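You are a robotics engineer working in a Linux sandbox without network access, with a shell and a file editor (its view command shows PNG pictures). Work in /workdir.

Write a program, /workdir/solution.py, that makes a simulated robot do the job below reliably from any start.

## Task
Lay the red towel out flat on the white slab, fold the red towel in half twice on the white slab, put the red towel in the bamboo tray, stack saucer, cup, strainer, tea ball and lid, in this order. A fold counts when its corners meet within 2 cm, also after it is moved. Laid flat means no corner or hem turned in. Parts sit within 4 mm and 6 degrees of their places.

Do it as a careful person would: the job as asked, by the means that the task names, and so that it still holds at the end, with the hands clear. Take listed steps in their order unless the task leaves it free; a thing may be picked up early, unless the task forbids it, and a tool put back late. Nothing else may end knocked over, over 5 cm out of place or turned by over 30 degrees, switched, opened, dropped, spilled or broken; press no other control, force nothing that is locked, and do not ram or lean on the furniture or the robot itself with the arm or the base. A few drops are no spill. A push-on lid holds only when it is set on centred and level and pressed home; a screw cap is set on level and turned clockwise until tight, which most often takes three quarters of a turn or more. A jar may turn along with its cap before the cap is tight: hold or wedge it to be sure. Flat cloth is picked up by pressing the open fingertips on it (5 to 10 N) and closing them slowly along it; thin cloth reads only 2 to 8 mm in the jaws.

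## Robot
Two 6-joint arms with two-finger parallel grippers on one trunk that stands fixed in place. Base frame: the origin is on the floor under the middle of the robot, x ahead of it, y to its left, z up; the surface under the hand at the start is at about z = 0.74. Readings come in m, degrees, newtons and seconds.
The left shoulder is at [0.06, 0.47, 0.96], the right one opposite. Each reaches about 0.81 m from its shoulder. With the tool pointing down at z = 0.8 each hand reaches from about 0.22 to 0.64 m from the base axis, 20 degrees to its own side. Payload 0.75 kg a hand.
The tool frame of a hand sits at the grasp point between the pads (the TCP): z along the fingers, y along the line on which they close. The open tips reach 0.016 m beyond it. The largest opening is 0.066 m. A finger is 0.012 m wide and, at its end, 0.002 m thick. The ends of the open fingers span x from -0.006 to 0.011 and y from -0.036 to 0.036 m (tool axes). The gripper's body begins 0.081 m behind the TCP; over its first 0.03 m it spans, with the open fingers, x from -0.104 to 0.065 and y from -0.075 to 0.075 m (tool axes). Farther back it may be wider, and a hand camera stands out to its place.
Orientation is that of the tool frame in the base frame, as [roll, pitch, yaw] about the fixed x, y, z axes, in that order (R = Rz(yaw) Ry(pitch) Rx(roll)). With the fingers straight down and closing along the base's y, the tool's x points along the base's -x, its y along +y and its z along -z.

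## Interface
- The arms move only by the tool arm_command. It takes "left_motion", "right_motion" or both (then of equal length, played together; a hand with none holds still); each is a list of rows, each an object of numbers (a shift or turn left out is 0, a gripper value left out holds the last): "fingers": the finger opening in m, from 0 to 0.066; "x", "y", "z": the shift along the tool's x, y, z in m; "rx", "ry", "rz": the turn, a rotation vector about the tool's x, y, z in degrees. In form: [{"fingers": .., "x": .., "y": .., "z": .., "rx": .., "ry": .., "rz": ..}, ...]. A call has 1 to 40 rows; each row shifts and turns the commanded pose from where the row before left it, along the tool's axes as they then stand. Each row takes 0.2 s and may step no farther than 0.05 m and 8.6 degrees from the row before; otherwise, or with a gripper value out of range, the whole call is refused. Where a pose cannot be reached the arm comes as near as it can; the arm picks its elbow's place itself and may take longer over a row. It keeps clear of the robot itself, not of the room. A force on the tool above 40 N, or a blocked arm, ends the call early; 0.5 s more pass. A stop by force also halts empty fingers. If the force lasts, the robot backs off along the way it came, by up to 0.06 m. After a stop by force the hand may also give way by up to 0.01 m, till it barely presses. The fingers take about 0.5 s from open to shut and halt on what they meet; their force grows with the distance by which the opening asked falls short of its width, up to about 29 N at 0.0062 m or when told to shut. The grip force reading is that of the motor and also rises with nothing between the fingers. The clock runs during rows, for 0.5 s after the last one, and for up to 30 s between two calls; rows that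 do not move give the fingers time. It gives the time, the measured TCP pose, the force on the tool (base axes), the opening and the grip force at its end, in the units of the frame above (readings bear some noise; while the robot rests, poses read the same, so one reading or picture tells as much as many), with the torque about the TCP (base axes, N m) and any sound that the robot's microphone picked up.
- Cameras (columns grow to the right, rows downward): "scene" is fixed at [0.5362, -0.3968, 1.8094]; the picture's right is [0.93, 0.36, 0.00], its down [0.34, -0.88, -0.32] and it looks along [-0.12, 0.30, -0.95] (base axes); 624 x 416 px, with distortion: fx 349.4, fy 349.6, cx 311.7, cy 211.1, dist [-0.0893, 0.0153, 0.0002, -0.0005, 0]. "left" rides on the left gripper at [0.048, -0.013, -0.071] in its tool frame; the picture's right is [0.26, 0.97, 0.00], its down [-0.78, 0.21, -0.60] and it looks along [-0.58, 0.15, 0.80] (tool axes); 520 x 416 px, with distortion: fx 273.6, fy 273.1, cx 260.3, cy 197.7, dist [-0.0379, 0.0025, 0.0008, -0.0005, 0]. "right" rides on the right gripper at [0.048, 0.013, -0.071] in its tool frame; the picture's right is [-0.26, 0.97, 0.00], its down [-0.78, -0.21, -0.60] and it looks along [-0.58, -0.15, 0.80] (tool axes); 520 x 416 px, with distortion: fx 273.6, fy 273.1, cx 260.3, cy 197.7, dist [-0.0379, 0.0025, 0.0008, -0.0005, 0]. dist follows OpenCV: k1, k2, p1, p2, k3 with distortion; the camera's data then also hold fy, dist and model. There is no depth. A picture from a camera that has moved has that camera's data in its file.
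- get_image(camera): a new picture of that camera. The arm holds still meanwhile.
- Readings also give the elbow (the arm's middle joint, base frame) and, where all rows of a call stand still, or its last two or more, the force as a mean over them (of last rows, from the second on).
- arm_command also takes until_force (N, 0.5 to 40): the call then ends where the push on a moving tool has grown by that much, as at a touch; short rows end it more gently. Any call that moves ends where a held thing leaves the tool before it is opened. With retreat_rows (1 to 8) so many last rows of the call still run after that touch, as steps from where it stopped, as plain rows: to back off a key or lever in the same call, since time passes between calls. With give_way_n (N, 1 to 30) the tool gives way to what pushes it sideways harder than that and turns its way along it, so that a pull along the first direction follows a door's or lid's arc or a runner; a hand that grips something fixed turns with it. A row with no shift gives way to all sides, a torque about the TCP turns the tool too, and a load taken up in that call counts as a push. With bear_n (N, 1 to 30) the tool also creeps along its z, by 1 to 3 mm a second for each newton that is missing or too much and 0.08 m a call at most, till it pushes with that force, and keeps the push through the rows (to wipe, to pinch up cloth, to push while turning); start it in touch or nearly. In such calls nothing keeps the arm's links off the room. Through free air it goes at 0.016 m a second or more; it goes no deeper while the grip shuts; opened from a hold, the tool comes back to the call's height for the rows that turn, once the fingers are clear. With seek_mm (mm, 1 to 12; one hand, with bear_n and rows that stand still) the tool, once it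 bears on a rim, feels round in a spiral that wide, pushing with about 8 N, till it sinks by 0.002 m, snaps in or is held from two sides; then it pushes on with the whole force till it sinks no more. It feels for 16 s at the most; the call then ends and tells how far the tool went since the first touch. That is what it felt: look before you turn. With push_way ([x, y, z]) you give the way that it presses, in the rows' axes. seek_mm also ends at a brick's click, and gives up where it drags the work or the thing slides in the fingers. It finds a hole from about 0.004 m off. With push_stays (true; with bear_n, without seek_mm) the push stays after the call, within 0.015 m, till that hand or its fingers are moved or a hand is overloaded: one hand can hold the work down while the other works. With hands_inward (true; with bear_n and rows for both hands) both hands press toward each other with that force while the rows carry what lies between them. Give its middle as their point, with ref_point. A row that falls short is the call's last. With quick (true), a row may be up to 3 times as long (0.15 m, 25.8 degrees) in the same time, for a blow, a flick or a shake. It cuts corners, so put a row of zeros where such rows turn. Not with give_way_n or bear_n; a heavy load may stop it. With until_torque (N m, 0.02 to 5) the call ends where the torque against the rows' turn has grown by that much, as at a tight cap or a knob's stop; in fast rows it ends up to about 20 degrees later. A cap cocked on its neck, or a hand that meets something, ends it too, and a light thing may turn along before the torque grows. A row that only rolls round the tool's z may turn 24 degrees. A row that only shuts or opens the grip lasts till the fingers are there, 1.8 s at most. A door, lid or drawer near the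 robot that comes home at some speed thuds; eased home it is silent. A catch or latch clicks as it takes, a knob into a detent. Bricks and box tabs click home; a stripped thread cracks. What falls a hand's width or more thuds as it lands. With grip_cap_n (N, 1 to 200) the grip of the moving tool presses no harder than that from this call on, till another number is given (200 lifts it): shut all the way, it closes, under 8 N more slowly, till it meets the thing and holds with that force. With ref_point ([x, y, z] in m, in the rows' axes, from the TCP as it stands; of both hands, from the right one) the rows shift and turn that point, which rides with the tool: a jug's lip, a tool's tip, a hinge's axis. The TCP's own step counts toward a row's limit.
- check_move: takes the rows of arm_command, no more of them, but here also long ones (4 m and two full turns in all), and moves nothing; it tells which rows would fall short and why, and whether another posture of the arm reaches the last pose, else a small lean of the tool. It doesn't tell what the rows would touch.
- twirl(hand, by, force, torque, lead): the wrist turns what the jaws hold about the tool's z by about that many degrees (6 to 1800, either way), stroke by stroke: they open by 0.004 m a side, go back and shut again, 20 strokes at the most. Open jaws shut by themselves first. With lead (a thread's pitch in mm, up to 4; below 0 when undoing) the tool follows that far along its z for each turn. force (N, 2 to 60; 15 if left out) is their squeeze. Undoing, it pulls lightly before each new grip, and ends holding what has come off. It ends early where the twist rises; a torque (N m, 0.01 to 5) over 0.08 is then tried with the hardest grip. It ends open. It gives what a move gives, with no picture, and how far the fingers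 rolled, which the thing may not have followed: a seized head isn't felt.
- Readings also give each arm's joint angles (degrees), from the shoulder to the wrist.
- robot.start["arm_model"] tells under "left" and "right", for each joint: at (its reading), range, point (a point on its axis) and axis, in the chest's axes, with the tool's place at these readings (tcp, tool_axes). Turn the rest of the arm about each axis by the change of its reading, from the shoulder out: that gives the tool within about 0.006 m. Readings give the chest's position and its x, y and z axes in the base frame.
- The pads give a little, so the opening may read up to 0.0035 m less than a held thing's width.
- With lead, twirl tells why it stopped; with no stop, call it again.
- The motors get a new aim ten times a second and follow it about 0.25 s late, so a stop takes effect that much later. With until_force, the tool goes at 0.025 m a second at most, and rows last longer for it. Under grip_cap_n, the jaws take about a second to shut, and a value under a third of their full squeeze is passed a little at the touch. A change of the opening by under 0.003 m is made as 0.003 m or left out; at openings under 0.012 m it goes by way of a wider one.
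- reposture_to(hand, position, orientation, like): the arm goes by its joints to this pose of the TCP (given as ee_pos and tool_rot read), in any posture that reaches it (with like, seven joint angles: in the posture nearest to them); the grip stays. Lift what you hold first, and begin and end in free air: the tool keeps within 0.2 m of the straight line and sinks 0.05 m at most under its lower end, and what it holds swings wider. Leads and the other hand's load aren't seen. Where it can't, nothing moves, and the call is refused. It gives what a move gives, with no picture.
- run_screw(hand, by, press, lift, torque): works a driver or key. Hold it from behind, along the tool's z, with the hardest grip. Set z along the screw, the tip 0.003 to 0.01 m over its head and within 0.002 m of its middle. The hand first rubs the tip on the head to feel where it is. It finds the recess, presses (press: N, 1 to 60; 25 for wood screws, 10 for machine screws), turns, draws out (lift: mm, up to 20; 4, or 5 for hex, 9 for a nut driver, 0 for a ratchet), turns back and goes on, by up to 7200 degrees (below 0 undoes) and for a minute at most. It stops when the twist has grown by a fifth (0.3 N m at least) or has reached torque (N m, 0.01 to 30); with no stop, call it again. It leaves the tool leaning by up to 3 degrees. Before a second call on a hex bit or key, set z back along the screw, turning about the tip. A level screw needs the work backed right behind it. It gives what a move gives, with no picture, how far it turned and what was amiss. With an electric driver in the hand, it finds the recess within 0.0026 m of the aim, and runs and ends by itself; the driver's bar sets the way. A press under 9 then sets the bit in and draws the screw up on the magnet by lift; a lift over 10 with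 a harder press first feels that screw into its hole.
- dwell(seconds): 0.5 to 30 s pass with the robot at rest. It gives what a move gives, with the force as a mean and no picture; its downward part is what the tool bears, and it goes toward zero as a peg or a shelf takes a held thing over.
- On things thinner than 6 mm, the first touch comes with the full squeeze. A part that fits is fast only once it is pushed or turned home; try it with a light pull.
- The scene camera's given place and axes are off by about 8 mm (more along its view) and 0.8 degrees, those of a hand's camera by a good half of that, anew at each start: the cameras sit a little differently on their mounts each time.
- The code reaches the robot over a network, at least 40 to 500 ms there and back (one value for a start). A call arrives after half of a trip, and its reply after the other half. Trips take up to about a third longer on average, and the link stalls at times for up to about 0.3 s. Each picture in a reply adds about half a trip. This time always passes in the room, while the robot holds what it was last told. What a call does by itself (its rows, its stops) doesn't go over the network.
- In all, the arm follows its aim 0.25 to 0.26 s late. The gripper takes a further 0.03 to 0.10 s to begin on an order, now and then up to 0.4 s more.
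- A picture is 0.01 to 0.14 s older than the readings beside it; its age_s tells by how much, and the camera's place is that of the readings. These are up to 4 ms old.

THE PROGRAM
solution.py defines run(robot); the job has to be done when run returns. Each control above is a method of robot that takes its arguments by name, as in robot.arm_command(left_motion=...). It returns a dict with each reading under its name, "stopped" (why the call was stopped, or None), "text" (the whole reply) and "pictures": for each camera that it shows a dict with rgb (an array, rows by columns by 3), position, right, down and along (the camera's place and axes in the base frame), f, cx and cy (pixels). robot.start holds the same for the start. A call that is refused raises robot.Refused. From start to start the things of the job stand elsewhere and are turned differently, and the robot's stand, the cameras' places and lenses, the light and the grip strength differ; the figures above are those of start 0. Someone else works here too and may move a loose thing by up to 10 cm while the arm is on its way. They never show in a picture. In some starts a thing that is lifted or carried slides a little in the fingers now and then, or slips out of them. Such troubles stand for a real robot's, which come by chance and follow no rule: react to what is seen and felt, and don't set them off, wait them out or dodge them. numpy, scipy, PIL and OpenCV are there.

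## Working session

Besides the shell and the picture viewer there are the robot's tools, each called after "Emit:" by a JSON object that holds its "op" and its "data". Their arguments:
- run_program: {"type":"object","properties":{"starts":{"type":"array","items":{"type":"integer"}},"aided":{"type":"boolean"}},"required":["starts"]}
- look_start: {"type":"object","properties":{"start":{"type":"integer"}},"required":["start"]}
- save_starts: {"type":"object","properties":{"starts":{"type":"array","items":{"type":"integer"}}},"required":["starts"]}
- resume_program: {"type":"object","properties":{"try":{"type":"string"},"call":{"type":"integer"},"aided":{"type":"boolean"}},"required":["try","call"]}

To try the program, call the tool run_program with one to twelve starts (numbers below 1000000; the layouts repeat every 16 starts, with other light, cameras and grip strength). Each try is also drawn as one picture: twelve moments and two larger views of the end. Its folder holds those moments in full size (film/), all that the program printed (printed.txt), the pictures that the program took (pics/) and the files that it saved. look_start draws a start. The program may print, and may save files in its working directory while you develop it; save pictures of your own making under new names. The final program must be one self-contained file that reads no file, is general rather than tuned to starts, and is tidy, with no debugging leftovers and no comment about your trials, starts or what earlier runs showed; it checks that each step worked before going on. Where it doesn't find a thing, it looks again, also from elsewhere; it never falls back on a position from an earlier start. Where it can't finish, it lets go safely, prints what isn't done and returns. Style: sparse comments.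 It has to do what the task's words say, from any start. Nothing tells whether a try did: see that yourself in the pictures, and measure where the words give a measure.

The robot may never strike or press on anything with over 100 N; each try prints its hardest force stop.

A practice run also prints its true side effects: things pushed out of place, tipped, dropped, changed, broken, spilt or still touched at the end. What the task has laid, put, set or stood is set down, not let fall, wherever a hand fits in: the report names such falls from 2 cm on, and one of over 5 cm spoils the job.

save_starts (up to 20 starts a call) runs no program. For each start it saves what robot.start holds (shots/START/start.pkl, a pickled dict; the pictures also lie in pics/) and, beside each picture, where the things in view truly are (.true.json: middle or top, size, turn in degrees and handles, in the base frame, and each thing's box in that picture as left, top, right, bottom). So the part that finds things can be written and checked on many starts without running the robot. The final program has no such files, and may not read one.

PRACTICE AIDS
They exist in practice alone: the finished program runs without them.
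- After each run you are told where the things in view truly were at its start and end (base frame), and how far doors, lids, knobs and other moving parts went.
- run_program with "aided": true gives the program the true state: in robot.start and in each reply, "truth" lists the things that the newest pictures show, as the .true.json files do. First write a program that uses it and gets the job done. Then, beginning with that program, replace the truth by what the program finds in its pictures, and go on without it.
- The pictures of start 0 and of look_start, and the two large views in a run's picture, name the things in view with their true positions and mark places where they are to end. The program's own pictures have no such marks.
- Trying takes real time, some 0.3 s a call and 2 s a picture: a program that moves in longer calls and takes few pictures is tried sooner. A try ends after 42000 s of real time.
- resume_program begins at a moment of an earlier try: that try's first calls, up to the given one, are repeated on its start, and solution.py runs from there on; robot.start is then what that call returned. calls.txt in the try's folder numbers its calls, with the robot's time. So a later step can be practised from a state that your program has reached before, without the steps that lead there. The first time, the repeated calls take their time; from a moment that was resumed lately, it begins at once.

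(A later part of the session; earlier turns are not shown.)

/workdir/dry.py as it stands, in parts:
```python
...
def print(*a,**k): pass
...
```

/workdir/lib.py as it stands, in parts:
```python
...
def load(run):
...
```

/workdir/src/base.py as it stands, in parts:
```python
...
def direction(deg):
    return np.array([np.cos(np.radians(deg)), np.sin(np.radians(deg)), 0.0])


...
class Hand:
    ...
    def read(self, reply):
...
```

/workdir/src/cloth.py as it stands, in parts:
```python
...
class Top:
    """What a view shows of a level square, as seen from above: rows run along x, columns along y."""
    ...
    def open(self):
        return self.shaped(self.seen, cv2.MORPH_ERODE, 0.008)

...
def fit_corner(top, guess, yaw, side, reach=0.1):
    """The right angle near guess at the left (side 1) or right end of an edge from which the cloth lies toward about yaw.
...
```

```bash
cd /workdir && cat src/dev.py src/e45.py src/e46.py; cat mk.sh f2.sh sum.sh
```

```text
import pickle
np.set_printoptions(precision=4, suppress=True, linewidth=200)
LOG, MOVES = [], []
def truth(rig, name='red towel', reply=None):
    for t in (reply or rig.last).get('truth') or []:
        if t['name'] == name: return t
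_look = Rig.look
def look(self, hand=None, tag=''):
    v = _look(self, hand); LOG[-1].update(p=v.p, R=v.R, tag=tag, table=self.table); return v
Rig.look = look
_picture = Rig.picture
def picture(self, cam, tag=''):
    pic = _picture(self, cam)
    LOG.append(dict(tag=tag, cam=cam, pic=dict(pic, rgb=cv2.imencode('.jpg', pic['rgb'], [cv2.IMWRITE_JPEG_QUALITY, 93, cv2.IMWRITE_JPEG_SAMPLING_FACTOR, cv2.IMWRITE_JPEG_SAMPLING_FACTOR_444])[1]), truth=self.seen.get('truth'), q={h.name: h.q.copy() for h in self.hands}, gap={h.name: h.gap for h in self.hands}, off={h.name: h.offset.copy() for h in self.hands}, clock=self.last['clock'], call=len(MOVES)))
    return pic
Rig.picture = picture
_send = Rig.send
def send(self, tracks, **o):
    n = len(next(iter(tracks.values())))
    least = min(space(*(h.balls(*h.forward((tracks[h][k][0] if h in tracks else h.q) + h.offset), (tracks[h][k][1] if h in tracks else None) or h.gap) for h in self.hands)) for k in range(n - 1, -1, -2))
    if least < 0.012: print('!! hands %.0f mm apart' % (least * 1000), self.last['clock'])
    ok = _send(self, tracks, **o)
    MOVES.append({h.name: dict(aim=h.aim.copy(), goal=h.goal[0], order=h.order.copy(), q=h.q.copy(), F=h.force.copy(), gap=h.gap, moved=h in tracks, tip=h.tip) for h in self.hands} | dict(ok=ok, stopped=self.last['stopped'], clock=self.last['clock'], text=self.last['text'], n=len(next(iter(tracks.values()))), o=o))
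    if not ok and not o.get('until_force') and 'held thing' not in str(self.last['stopped']): print('!! call not played', self.last['clock'], self.last['stopped'], [l for l in self.last['text'].split('\n') if 'short' in l])
    return ok
Rig.send = send
def state(rig, tag, h=None):
    s = '%-8s t=%.0f ' % (tag, rig.last['clock'])
    for k in ([h] if h else rig.hands):
        s += '%s %s gap %.4f F %s | ' % (k.name[0], k.tip, k.gap, k.force)
    print(s)
def towel(rig, tag, show=True):
    rig.look(None, tag)
    t = truth(rig, reply=rig.seen)
    if t and show: print('  towel', tag, t['own_corners'], t['lies_open'], t['top_z'], {k: v for k, v in t.items() if k not in ('name', 'centre', 'corners', 'own_corners', 'lies_open', 'top_z', 'box')} or '')
    return t
def save(**extra):
    pickle.dump(dict(pics=LOG, moves=MOVES, **extra), open('log.pkl', 'wb'))

def mine(rig, p):
    s = np.array(truth(rig, 'white slab', rig.start0)['top'])
    return (np.array(p) - s) @ about_z(rig.slab_yaw).T + rig.slab
def corners_now(rig, tag, show=True):
    t = towel(rig, tag, False); c = mine(rig, t['own_corners'])
    if show: print('  towel', tag, (c * 1000).round().astype(int).tolist(), t['lies_open'], t['top_z'])
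    return c
def keep(rig):
    return dict(border=rig.border, table=rig.table, slab=rig.slab, slab_yaw=rig.slab_yaw, scene=rig.scene, hands={h.name: (h.offset, h.shift, h.mount, h.fingers) for h in rig.hands},
                white={h.name if h else 'scene': w for h, w in rig.white.items()})
def resume(rig, run):
    if len(run) == 3:
        import glob
        key = lambda st: np.round(st['pictures']['scene']['position'] if 'scene' in st.get('pictures', {}) else rig.robot.get_image(camera='scene')['pictures']['scene']['position'], 4).tolist()
        me = key({})
        run = next(d.split('/')[-2] for d in glob.glob(f'/workdir/runs/{run}_start*/log.pkl') if key(pickle.load(open(d, 'rb'))['start0']) == me)
    S = pickle.load(open(f'/workdir/runs/{run}/log.pkl', 'rb'))
    rig.start0 = S.get('start0', S['start']); S = S['state']
    rig.table, rig.slab, rig.slab_yaw, rig.scene = S['table'], S['slab'], S['slab_yaw'], S['scene']
    rig.white = {None: S['white']['scene']}; rig.border = S.get('border') or rig.slab[1] + 0.24
    for h in rig.hands:
        h.offset, h.shift, h.mount, h.fingers = S['hands'][h.name]; rig.white[h] = S['white'][h.name]

def run(robot):
    dog = threading.Timer(float(open('/workdir/dog.txt').read()), lambda: (save(start=robot.start, start0=rig.start0, state=keep(rig)), os._exit(3))); dog.daemon = True; dog.start()
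    rig = Rig(robot); rig.start0 = robot.start
    try: job(rig)
    except Trouble as e: print('TROUBLE', e)
    finally: save(start=robot.start, start0=rig.start0, state=keep(rig))

def variant():
    lines = open('/workdir/variant.txt').read().strip().split('\n')
    open('/workdir/variant.txt', 'w').write('\n'.join(lines[1:]) + '\n')
    print('VARIANT', lines[0]); return eval(lines[0])
def spreadof(rig, tag):
    t = towel(rig, tag, False); c = mine(rig, t['own_corners'])
    d = max(dist(a, b) for a in c for b in c)
    print('  %s spread %.0f' % (tag, d * 1000), ((c - at(c.mean(0), rig.table)) * 1000).round().astype(int).tolist(), 'at', c.mean(0)[:2].round(3), t['lies_open'], t['top_z'])
    return c, mine(rig, t['corners'])
def press_open(rig, hands, to=0.064, force=3):
    down = {h: h.aim for h in hands}
    rig.send({h: [(h.pushing(-force * UP), o) for o in np.linspace(0, to, int(to / 0.008) + 1)] for h in hands}, free=False)
    for h in hands: h.aim = down[h]
    rig.go({h: (h.goal[0] + 0.05 * UP,) for h in hands}, step=0.015)
def audit(rig, path, gap=0.01):
    L, R = rig.hands
    print('  audit', [('' if all(h.reaches(*p[h][:2], 1) for h in p) else 'X', round(space(*(h.balls(*p[h][:2], gap) for h in rig.hands)) * 1000),
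          round(min((b[0][:, 2] - b[1])[:14].min() - rig.table for b in (h.balls(*p[h][:2], gap) for h in rig.hands)) * 1000)) for p in path])
    return path
def true_tray(rig):
    rig.look(None, 'tray'); t = truth(rig, 'towel tray', rig.seen)
    return at(mine(rig, t['top']), rig.table), wrap(t['yaw'] + 90 + np.degrees(rig.slab_yaw), 180)
def off_truth(rig, part, foot, axis):
    t = truth(rig, {'saucer': 'green saucer', 'cup': 'green tea cup', 'strainer': 'tea strainer', 'tea ball': 'pressed tea ball', 'lid': 'green cup lid'}[part.name], rig.seen)
    return '' if not t else 'T%s t%d' % (((foot + axis * part.height / 2 - mine(rig, t['centre'])) * 1000).round(1), t['tilt'])
def tea_report(rig):
    T = {t['name']: t for d in LOG for t in d['truth'] or []}
    c = [np.array(T[n]['centre']) for n in ('green saucer', 'green tea cup', 'tea strainer', 'pressed tea ball', 'green cup lid')]
    print('TEA', [('%.1f' % (dist(c[a], c[b]) * 1000), '%.0f' % ((c[a][2] - c[b][2]) * 1000)) for a, b in ((1, 0), (2, 1), (3, 2), (4, 2))], rig.last['clock'])
import builtins, io
_out = open('mine.txt', 'w')
def print(*a, **k):
    builtins.print(*a, **k, file=_out); _out.flush()
    if str(a[0]).startswith(('TEA', 'TROUBLE', 'RESULT')): builtins.print(*a, **k)
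def tell(rig, tag):
    t = truth(rig, reply=rig.seen)
    if t: print('  [%s t=%.0f]' % (tag, rig.last['clock']), ((mine(rig, t['own_corners']) - rig.table * UP) * 1000).round().astype(int).tolist(), 'open', t['lies_open'], 'top', t['top_z'])
    return t

def from_corner(rig, p):
    t = truth(rig, reply=rig.seen)
    if not t: return ''
    d = np.linalg.norm(mine(rig, t['own_corners']) - p, axis=1); return 'T c%d %.0f' % (d.argmin(), d.min() * 1000)
def held_corners(rig):
    if not rig.robot.start.get('truth'): return ''
    rig.look(None, 'taut'); return [from_corner(rig, h.tip) for h in rig.hands]
import threading, os
def layers(rig, tag, origin, yaw, fresh=True):
    if not rig.robot.start.get('truth') and not rig.seen.get('truth'): return
    if fresh: rig.look(None, tag)
    t = truth(rig, reply=rig.seen)
    if not t: return print('  ', tag, 'hidden')
    c = mine(rig, t['own_corners']); A = np.array([direction(yaw), direction(yaw + 90), UP]).T
    f = lambda p: ((p - at(origin, rig.table)) @ A * 1000).round().astype(int).tolist()
    d = lambda a, b: round(np.linalg.norm(c[a] - c[b]) * 1000)
    print(tag, 't=%.0f' % rig.last['clock'], 'pairs', d(0, 1), d(2, 3), 'cross', d(0, 3), d(1, 2), 'all', max(d(a, b) for a in range(4) for b in range(4)), f(c), *(['hands', f(rig.left.tip), f(rig.right.tip), rig.left.gap, rig.right.gap] if fresh else []))
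def close_look(rig, tag, middle, yaw, width):
    spots = {h: at(middle + 0.015 * direction(yaw) + h.side * max(width / 2, 0.1) * direction(yaw + 90), rig.table + 0.09) for h in rig.hands}
    rig.go({h: (h.goal[0], h.ease(h.goal[0], tool(yaw)), OPEN) for h in rig.hands}, turn=7)
    rig.go({h: (p, h.ease(p, tool(yaw)), OPEN) for h, p in spots.items()}, rest=1)
    for h in rig.hands: rig.look(h, tag)
def pile(rig, tag, yaw, fresh=True):
    if not rig.robot.start.get('truth') and not rig.seen.get('truth'): return
    if fresh: rig.look(None, tag)
    t = truth(rig, reply=rig.seen)
    if t:
        c = mine(rig, t['own_corners']); layers(rig, tag, c.mean(0), yaw, False); print('      at', (c.mean(0)[:2] * 1000).round(), 'top', t['top_z'], 'gap', rig.right.gap)

def job(rig):
    survey(rig); park(rig)
    home = slide_tray(rig, (np.array([nearest_x(rig) + 0.182, min(-0.45, rig.slab[1] - 0.43), rig.table]), 0.0), 0.02)
    for _ in range(3):
        try:
            if rig.last['clock'] > 620: return print('RESULT out of time')
            sheet = flatten(rig); break
        except Slip: print('  flatten failed')
    else: return print('RESULT not flat')
    t = truth(rig, reply=rig.seen); print('RESULT flat', t['lies_open'], t['top_z'], rig.last['clock'])
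    try: stow(rig, second_fold(rig, first_fold(rig, sheet)))
    except Slip:
        import traceback; print('RESULT slip', traceback.format_exc().split('\n')[3:-2:2]); return
    slide_tray(rig, home, 0.012); park(rig); layers(rig, 'RESULT end', home[0], home[1] - 90)

def job(rig):
    resume(rig, '087'); V.update(variant())
    sheet = Sheet(stand_back(rig, 'laid'))
    try: stow(rig, second_fold(rig, first_fold(rig, sheet)))
    except Slip:
        import traceback; print('RESULT slip', [l.split(', ', 1)[1] for l in traceback.format_exc().split('\n') if 'File' in l][1:])
#!/bin/bash
cd /workdir; f=""; for n in "$@"; do f="$f src/$n.py"; done; cat $f > solution.py; python3 -m py_compile solution.py && date
cd /workdir; r=$1; cat runs/$r/mine.txt | cut -c1-170 | grep -v -E "border|^  \[";  H=0.15 ST=0.0009 C=5 CUT=0.05 rm -f v/m.png v/a.png; H=0.16 ST=0.001 C=6 CUT=0.05 python3 zz.py $r:${2:-drawn,fold2,dragged,stowed}; cp v/m.png v/a.png; W=${W:-330} C=6 python3 raw.py $r:${3:-x,over,hover}; python3 cat2.py; date
#!/bin/bash
# sum.sh run [starts]: one line per start
r=$1; shift
for d in $(if [ $# -gt 0 ]; then for s in "$@"; do echo /workdir/runs/${r}_start$s; done; else ls -d /workdir/runs/${r}_start* | sort -V; fi); do echo "== ${d##*start}: $(grep -E "  end |taut|SLIP|!!|swept|pinch|reach|\[state|\[laid|\[slid|failed|   corner [0-9]" $d/mine.txt | grep -v "^  \[taut" | sed -E 's/array//g; s/ t=[0-9]+\] \[\[.*\]\] open//; s/ top .*//; s/end \[[^]]*\] T( c. [0-9]+).*/E\1/; s/pinch (.)[^t]*t.*tilt ([0-9]+).*gap 0\.0([0-9.]*).*/\1\2g\3/; s/SLIP.*/SLIP/; s/T c/c/g; s/swept ([0-9]).*/S\1/; s/\[laid//; s/corner ([0-9]) \[\(([0-9.]+).*/k\1:\2/; s/corner ([0-9]) \[\]/k\1:-/' | cut -c1-40 | tr -d "'\n" | tr -s ' ')"; done
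```

```bash
cd /workdir && cat t1.py lib.py zz.py raw.py; cat dry.py; cat runs/089_start0/mine.txt | cut -c1-200 | head -40; cat runs/098_start0/mine.txt | cut -c1-200 | head -40
```

```text
exec(open('lib.py').read())
for r in ('098_start0','089_start0'):
    D=pickle.load(open(f'runs/{r}/log.pkl','rb'))
    for d in D['pics']:
        if d['tag'] in('land','tail'):
            v=view_of(D,d); T=np.array([0.3,0.03,d['table']])+0.135*direction(-60)
            c=np.array([t for t in d['truth'] if t['name']=='red towel'][0]['own_corners'])
            out=[]
            for side in(1,-1):
                g=T+side*0.135*direction(120)
                p,a,l=fit_corner(Top(v,g,0.16,0.001),g,30,side); out.append(((p[:2]*1000).round(),a,round(l)))
            print(r,d['tag'],d['clock'],out,(c[[1,2],:2]*1000).tolist())
import pickle,json,time,sys
exec(''.join(open(f'src/{n}.py').read() for n in 'base cam calib cloth towel flat tray parts'.split()))
np.set_printoptions(precision=4, suppress=True, linewidth=200)
from mont import mont
def load(run):
    D=pickle.load(open(f'runs/{run}/log.pkl','rb')); S=D['state']
    for d in D['pics']:
        if d['pic']['rgb'].ndim<3: d['pic']['rgb']=cv2.imdecode(d['pic']['rgb'],1)
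        if 'p' in d:
            v=View(d['pic']); v.p,v.R=d['p'],d['R']; v.white=S['white'][d['cam']]; v.clear=np.ones(v.rgb.shape[:2],np.uint8); v.hand=d['cam']!='scene'
            if d['cam']!='scene': v.clear[S['hands'][d['cam']][3]]=0
            d['v']=v
    s0=np.array(next(t for t in D['start0']['truth'] if t['name']=='white slab')['top'])
    D['mine']=lambda p:(np.array(p)-s0)@about_z(S['slab_yaw']).T+S['slab']
    D['T']={t['name']:t for d in D['pics'][::-1] for t in d['truth'] or []}
    return D
exec(open('lib.py').read())
# zz.py run:i,j ... : big top views centred on the towel
import os
ims=[];lab=[]
for a in sys.argv[1:]:
    r,ks=a.split(':');D=load(r)
    for k in ks.split(','):
        for i in ([int(k)] if k.lstrip('-').isdigit() else [i for i,d in enumerate(D['pics']) if d['tag']==k and d['cam']=='scene']):
            d=D['pics'][i];t=next(t for t in d['truth'] if t['name']=='red towel')
            top=Top(d['v'],at(D['mine'](t['centre']),D['state']['table']+0.001),float(os.environ.get('H',0.23)),float(os.environ.get('ST',0.0011)))
            im=np.ascontiguousarray(np.clip(top.rgb*225,0,255).astype(np.uint8)[...,::-1])
            for c in D['mine'](t['own_corners']): cv2.circle(im,tuple(int(v) for v in top.pixels(c)),3,(0,255,0),1)
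            n=len(im);cut=float(os.environ.get('CUT',0.13));ims.append(im[::-1,::-1][int(n*cut):int(n*(1-cut))]);lab.append('%s #%d %s %.2f'%(r[:3]+r[9:].join('s '),i,d['tag'],t['lies_open']))
mont(ims,'v/m.png',int(os.environ.get('C',3)),1,labels=lab)
import pickle,sys,os,cv2
from mont import mont
# raw.py run:tag,tag|i ... : raw pictures
ims=[];lab=[];W=int(os.environ.get('W',380))
for a in sys.argv[1:]:
    r,ks=a.split(':');D=pickle.load(open(f'runs/{r}/log.pkl','rb'))
    for k in ks.split(','):
        for i in ([int(k)] if k.lstrip('-').isdigit() else [i for i,d in enumerate(D['pics']) if d['tag']==k and d['cam']!='scene']):
            d=D['pics'][i];im=d['pic']['rgb']
            if im.ndim<3: im=cv2.imdecode(im,1)
            im=im[...,::-1] if d['cam']=='scene' else im[::-1,::-1,::-1]
            ims.append(cv2.resize(im,(W,W*4//5),interpolation=cv2.INTER_AREA));lab.append('%s #%d %s'%(r[:3]+r[9:].join('s '),i,d['tag']))
mont(ims,'v/m.png',int(os.environ.get('C',4)),1,labels=lab)
import pickle,sys,traceback,types
exec(''.join(open(f'src/{n}.py').read() for n in 'base cam calib cloth towel flat tray fold'.split()))
import builtins
P=builtins.print
def print(*a,**k): pass
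mine=lambda r,c:np.array([np.array([0.455,0.015,0.74])-0.097*direction(60)]*4)
pile=layers=close_look=from_corner=held_corners=tell=lambda *a,**k: ""
truth=lambda *a,**k: {"own_corners":0}; Rig.seen=None
start=pickle.load(open('shots/0/start.pkl','rb'))
W={}
def send(self,tracks,free=True,gain=1,**o):
    st=[f for f in traceback.extract_stack() if f.name not in('send','go','draw','<module>','lead','settle')]
    key='/'.join('%s:%d'%(f.name,f.lineno) for f in st[-2:]); w=W.setdefault(key,[1,99,1,1,0])
    for steps in zip(*tracks.values()):
        for h,(q,g) in zip(tracks,steps):
            h.q=h.aim=h.order=h.slack=q
            if g is not None: h.gap=max(g,0.002)
        B=[h.balls(*h.pose,h.gap) for h in self.hands]
        w[0]=min(w[0],space(*B)); w[1]=min([w[1]]+[np.degrees(min((h.q-LOW).min(),(HIGH-h.q).min())) for h in tracks])
        for c,r in B:
            w[2]=min(w[2],(np.hypot(np.maximum(c[:,0]-0.185,0),np.maximum(c[:,2]-0.833,0))-r).min()); w[3]=min(w[3],(c[:,2]-r)[np.r_[:14,22]].min()-0.74)
        w[4]=max([w[4]]+[np.degrees(np.arccos(min(-h.pose[1][2,2],1))) for h in tracks])
    return True
Rig.send=send
Rig.fingers=lambda s,hs,o,**k:[setattr(h,'gap',o) for h in hs]
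def fake(c,yaw,size):
    return types.SimpleNamespace(corners=np.array([at(c,0.74)+a*size[1]/2*direction(yaw)+b*size[0]/2*direction(yaw+90) for a,b in((1,1),(-1,1),(-1,-1),(1,-1))]),yaw=yaw,share=1,lack=np.zeros(4))
NOW={}
def see_corner(rig,h,guess,yaw,tag=''):
    NOW[h]=guess
    if tag: NOW[rig.left]=guess+NOW["w"]*direction(yaw)
    elif h is rig.right: NOW["w"]=dist(guess,NOW[rig.left])
    return guess,yaw,30
_slide=slide
def slide(rig,a,b,s): NOW['slid']=b; _slide(rig,a,b,s)
def stand_back(rig,tag=''): park(rig); return tag
def Sheet(tag,size=(LONG,SHORT),yaw=0):
    if tag in('slid','laid'): return fake(*NOW['slid'],size)
    m,y,w=edge_between(NOW[rig.left],NOW[rig.right]); return fake(m-(0.0975 if tag=='fold1' else 0.0675)*direction(y),yaw,size)
Rig.look=lambda *a:None
def Top(v,c,*a): return types.SimpleNamespace(rim=np.array([c]*30))
find_corners=lambda t:[]
find_tray=lambda rig:(np.array([nearest_x(rig) + 0.182, min(-0.45, rig.slab[1] - 0.43), rig.table]), 0.0)
for sx,sy,b,DY in ((0.448,-0.02,0.24,10),(0.448,0.03,0.145,0),(0.448,0.08,0.2,-8),(0.498,-0.07,0.23,10),(0.498,0.03,0.24,0)):
    rig=Rig(types.SimpleNamespace(start=start)); rig.slab=np.array([sx,sy,0.74]); rig.border=sy+b; park(rig); W.clear(); P('==',sx,sy,b)
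    s=fake([near_hem(rig)+0.135,lane(rig)],0,(LONG,SHORT))
    try:
        for k in range(4*len(sys.argv[1:])): sweep(rig,s,k); park(rig)
        turned_in(rig,s); park(rig); square_up(rig,s,0,0); park(rig)
        for h in rig.hands: h.gap=0.002
        lay_out(rig); park(rig)
        stow(rig,second_fold(rig,first_fold(rig,s)))
    except (Trouble,Slip): P(traceback.format_exc()[-400:])
    for k,w in W.items():
        if w[0]<0.012 or w[1]<0.3 or w[2]<0.012 or w[3]<0.02 or w[4]>35: P('  %-42s apart %.0f joint %.1f stand %.0f low %.0f tilt %.0f'%(k,w[0]*1e3,w[1],w[2]*1e3,w[3]*1e3,w[4]))
  [laid t=178] [[551, 155, 5], [536, -236, 1], [270, -236, 2], [287, 141, 20]] open 0.96 top 0.76
   border 0.236
   sheet 0.999 yaw -2 [ 99. 104.  99. 110.] [8. 8. 7. 1.] [3. 6. 8. 5.]
  [slid t=192] [[555, 100, 5], [540, -289, 1], [271, -292, 2], [287, 93, 21]] open 0.99 top 0.761
   border 0.236
   sheet 1.024 yaw -2 [100.  98. 103.  95.] [-1.  2.  2.  1.] [5. 6. 9. 4.]
    corner left [552. 100.] yaw -90 legs 54
    corner right [281.  96.] yaw -88 legs 41
  pinch left [0.5112 0.0883] tilt 4 down [ 0.1 -1.6  4.4] shut [ -9.1 -10.6   1.4] gap 0.0065 t 210.7
  pinch right [0.3226 0.0858] tilt 9 down [0.2 2.7 2.7] shut [15.5 -5.4  2.7] gap 0.0037 t 210.7
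taken t=211 pairs 387 382 cross 202 267 all 460 [[1, 107, 7], [388, 115, 1], [380, -152, 2], [3, -95, 3]] hands [21, 85, 1] [17, -79, 3] 0.0065 0.0037
hang t=223 pairs 341 323 cross 163 256 all 395 [[-110, 77, 403], [-53, 125, 70], [-40, -131, 74], [-97, -85, 389]] hands [-86, 83, 428] [-88, -78, 407] 0.0022 0.0024
land t=225 pairs 333 320 cross 168 255 all 392 [[-75, 84, 329], [-34, 132, 2], [-14, -122, 1], [-63, -83, 315]] hands [-50, 85, 355] [-53, -76, 333] 0.0022 0.0024
land t=228 pairs 292 271 cross 170 254 all 352 [[20, 87, 285], [-30, 141, 2], [2, -111, 1], [33, -81, 268]] hands [44, 86, 310] [43, -73, 286] 0.0022 0.0024
land t=230 pairs 259 260 cross 169 267 all 341 [[89, 88, 241], [-6, 131, 4], [-5, -136, 1], [108, -80, 228]] hands [113, 85, 266] [114, -74, 247] 0.0022 0.0024
land t=232 pairs 228 240 cross 166 267 all 319 [[135, 88, 179], [-5, 131, 4], [-6, -137, 1], [153, -77, 171]] hands [159, 86, 206] [158, -74, 192] 0.0022 0.0024
    tail1 left [302.  27.] yaw 32 legs 11
    tail1 right [ 435. -211.] yaw 32 legs 21
tail t=236 pairs 68 88 cross 173 267 all 267 [[35, 93, 41], [-5, 135, 4], [-2, -132, 1], [47, -79, 50]] hands [55, 92, 71] [57, -68, 67] 0.0022 0.0024
    over1 left [295.  25.] yaw 29 legs 45
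    over1 right [ 434. -212.] yaw 31 legs 39
down t=245 pairs 32 37 cross 204 272 all 272 [[8, 105, 3], [2, 137, 4], [-1, -135, 1], [3, -98, 3]] hands [9, 78, 4] [11, -81, 3] 0.0022 0.0024
   opened left [-3.  -6.6  5. ] 0.0445
   opened right [0.3 5.4 4.1] 0.0438
opened t=248 pairs 7 6 cross 277 278 all 283 [[-3, 143, 6], [1, 139, 1], [1, -140, 1], [3, -134, 2]] hands [8, 95, 5] [11, -96, 4] 0.0445 0.0438
  [fold1 t=257] [[290, 24, 6], [296, 21, 3], [435, -216, 1], [433, -208, 10]] open 0.52 top 0.753
   border 0.236
   sheet 1.065 yaw 31 [103. 112. 100. 111.] [ 5. -9.  7. -8.] [4. 7. 3. 6.]
RESULT fold1 t=257 pairs 7 12 cross 273 275 all 280 [[-5, 139, 6], [-1, 133, 3], [-1, -142, 1], [1, -134, 10]]
    corner left [458. 122.] yaw -60 legs 53
    corner right [289.  23.] yaw -56 legs 45
  pinch left [0.4514 0.0979] tilt 0 down [-0.2  0.5 -0.5] shut [ 0.4  1.6 -0.5] gap 0.0 t 279.1
  pinch right [0.3137 0.0168] tilt 0 down [-0.6 -0.2  1.6] shut [0.9 2.4 1.1] gap 0.0029 t 279.1
RESULT slip ['line 1427, in second_fold', 'line 971, in take_edge']
VARIANT dict()
  [laid t=178] [[551, 155, 5], [536, -236, 1], [270, -236, 2], [287, 141, 20]] open 0.96 top 0.76
   border 0.236
   sheet 0.999 yaw -2 [ 99. 104.  99. 110.] [8. 8. 7. 1.] [3. 6. 8. 5.]
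  [slid t=192] [[554, 102, 5], [539, -287, 1], [270, -290, 2], [286, 95, 21]] open 0.99 top 0.761
   border 0.236
   sheet 1.025 yaw -2 [101. 104. 109.  91.] [3. 2. 1. 1.] [ 4.  5. 10.  4.]
    corner left [552. 102.] yaw -90 legs 55
    corner right [281.  98.] yaw -88 legs 41
  pinch left [0.5115 0.0906] tilt 4 down [3.2 2.4 1.6] shut [ 2.8 -0.6  2.7] gap 0.0015 t 207.1
  pinch right [0.3224 0.0874] tilt 9 down [-0.5  0.8  2.5] shut [-0.4  3.1  8.3] gap 0.0 t 207.1
   opened left [ 5.6 -4.4  3.2] 0.0274
   opened right [0.4 6.8 4.9] 0.0279
opened t=209 pairs 377 381 cross 265 269 all 475 [[0, 143, 1], [375, 115, 1], [370, -154, 2], [-10, -122, 6]] hands [17, 106, 3] [11, -103, 4] 0.0274 0.0279
    corner left [556. 109.] yaw -85 legs 40
    corner right [297. 112.] yaw -95 legs 45
  pinch left [0.5146 0.0982] tilt 3 down [ 5.1 -2.4  7.2] shut [-3.1 -6.8  1.6] gap 0.0029 t 223.9
  pinch right [0.3374 0.1008] tilt 15 down [3.3 3.4 3.2] shut [14.3  0.2  5. ] gap 0.0021 t 223.9
taken t=224 pairs 378 389 cross 191 270 all 456 [[4, 101, 1], [382, 118, 1], [383, -152, 2], [-1, -90, 3]] hands [18, 86, 2] [11, -74, 5] 0.0029 0.0021
hang t=236 pairs 335 335 cross 174 252 all 404 [[-101, 87, 417], [-70, 158, 91], [-57, -91, 57], [-96, -86, 390]] hands [-86, 85, 434] [-90, -76, 406] 0.0025 0.0019
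land t=240 pairs 315 281 cross 178 269 all 380 [[32, 91, 303], [23, 185, 3], [-41, -76, 1], [35, -84, 271]] hands [46, 85, 319] [41, -73, 287] 0.0025 0.0019
land t=243 pairs 248 260 cross 177 268 all 346 [[147, 87, 199], [27, 182, 4], [-36, -78, 1], [156, -88, 176]] hands [161, 81, 214] [159, -78, 193] 0.0025 0.0021
    tail1 left [298.  86.] yaw 14 legs 48
    tail1 right [ 423. -160.] yaw 18 legs 14
tail t=247 pairs 113 98 cross 178 268 all 277 [[23, 42, 62], [1, 136, 4], [-48, -127, 1], [36, -135, 50]] hands [37, 37, 78] [42, -123, 65] 0.0025 0.0021
    over1 left [298.  86.] yaw 15 legs 40
    over1 right [ 398. -171.] yaw 25 legs 19
hang t=257 pairs 334 334 cross 176 256 all 402 [[-99, 88, 416], [-79, 159, 90], [-65, -94, 59], [-97, -87, 391]] hands [-85, 85, 433] [-91, -76, 407] 0.0025 0.0021
land t=261 pairs 314 280 cross 179 269 all 378 [[31, 93, 303], [23, 183, 2], [-44, -78, 1], [33, -83, 270]] hands [45, 85, 319] [40, -73, 286] 0.0025 0.0021
land t=264 pairs 246 259 cross 178 268 all 345 [[147, 89, 197], [25, 181, 4], [-34, -80, 1], [155, -88, 177]] hands [160, 83, 213] [159, -77, 194] 0.0025 0.0021
    tail1 left [296.  84.] yaw 16 legs 48
    tail1 right [ 424. -160.] yaw 18 legs 13
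tail t=268 pairs 112 98 cross 178 268 all 277 [[24, 42, 63], [2, 135, 4], [-47, -128, 1], [36, -136, 53]] hands [38, 36, 78] [42, -123, 68] 0.0025 0.0021
    over1 left [297.  84.] yaw 16 legs 38
    over1 right [ 401. -172.] yaw 28 legs 19
hang t=278 pairs 337 334 cross 177 256 all 404 [[-101, 88, 416], [-57, 157, 89], [-56, -98, 60], [-96, -87, 391]] hands [-87, 85, 433] [-89, -77, 408] 0.0025 0.0021
land t=282 pairs 313 282 cross 179 270 all 380 [[32, 92, 301], [38, 185, 2], [-51, -69, 1], [33, -84, 270]] hands [45, 84, 317] [39, -74, 286] 0.0025 0.0021
land t=285 pairs 244 265 cross 178 269 all 344 [[147, 90, 199], [35, 184, 4], [-40, -74, 1], [157, -86, 178]] hands [161, 83, 214] [160, -76, 194] 0.0025 0.0021
    tail1 left [304.  91.] yaw 12 legs 49
    tail1 right [ 427. -157.] yaw 14 legs 14
```

```bash
cd /workdir && cat > t1.py <<'E'
exec(open('lib.py').read())
ims=[]
for r in ('098_start0','089_start0'):
    D=load(r)
    for d in D['pics']:
        if d['tag'] in('land','tail') and d['cam']=='scene':
            v=d['v']; T=np.array([0.3,0.03,d['table']])+0.135*direction(-60)
            c=D['mine']([t for t in d['truth'] if t['name']=='red towel'][0]['own_corners'])
            out=[]
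            for side in(1,-1):
                g=T+side*0.135*direction(120)
                p,a,l=fit_corner(Top(v,g,0.16,0.001),g,30,side); out.append(((p[:2]*1000).round(),a,round(l)))
            print(r,d['tag'],d['clock'],out,(c[[1,2],:2]*1000).round().tolist())
E
python3 t1.py; H=0.3 ST=0.0016 C=4 CUT=0.05 python3 zz.py 089_start0:land,tail 098_start0:tail
```

```text
098_start0 land 240.0 [(array([290.,  88.]), np.int64(14), 23), (array([ 367., -175.]), np.int64(18), 46)] [[295.0, 85.0], [370.0, -173.0]]
098_start0 land 243.2 [(array([297.,  88.]), np.int64(14), 47), (array([ 373., -173.]), np.int64(16), 24)] [[300.0, 85.0], [375.0, -172.0]]
098_start0 tail 246.9 [(array([295.,  84.]), np.int64(16), 27), (array([ 371., -172.]), np.int64(14), 20)] [[300.0, 85.0], [375.0, -172.0]]
098_start0 land 260.9 [(array([294.,  86.]), np.int64(6), 23), (array([ 366., -177.]), np.int64(22), 38)] [[296.0, 83.0], [368.0, -176.0]]
098_start0 land 264.2 [(array([295.,  84.]), np.int64(16), 43), (array([ 372., -172.]), np.int64(12), 25)] [[299.0, 83.0], [378.0, -173.0]]
098_start0 tail 267.9 [(array([293.,  81.]), np.int64(18), 30), (array([ 374., -173.]), np.int64(14), 23)] [[299.0, 83.0], [378.0, -173.0]]
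098_start0 land 282.1 [(array([292.,  86.]), np.int64(28), 16), (array([ 360., -174.]), np.int64(20), 36)] [[308.0, 93.0], [358.0, -172.0]]
098_start0 land 285.4 [(array([302.,  92.]), np.int64(12), 42), (array([ 368., -171.]), np.int64(12), 25)] [[306.0, 90.0], [370.0, -171.0]]
098_start0 tail 289.1 [(array([303.,  85.]), np.int64(12), 29), (array([ 365., -172.]), np.int64(14), 18)] [[306.0, 90.0], [370.0, -171.0]]
089_start0 land 225.2 [(array([239.,  47.]), np.int64(56), 0), (array([ 435., -204.]), 30, 0)] [[272.0, 11.0], [416.0, -199.0]]
089_start0 land 227.7 [(array([315.,  99.]), np.int64(30), 4), (array([ 417., -203.]), np.int64(44), 30)] [[271.0, 20.0], [425.0, -182.0]]
089_start0 land 230.0 [(array([295.,  26.]), np.int64(32), 23), (array([ 431., -210.]), np.int64(32), 45)] [[297.0, 24.0], [431.0, -207.0]]
089_start0 land 232.0 [(array([293.,  26.]), np.int64(28), 44), (array([ 430., -208.]), np.int64(32), 35)] [[298.0, 24.0], [431.0, -208.0]]
089_start0 tail 235.7 [(array([293.,  25.]), np.int64(30), 43), (array([ 431., -210.]), np.int64(32), 38)] [[298.0, 24.0], [431.0, -208.0]]
```

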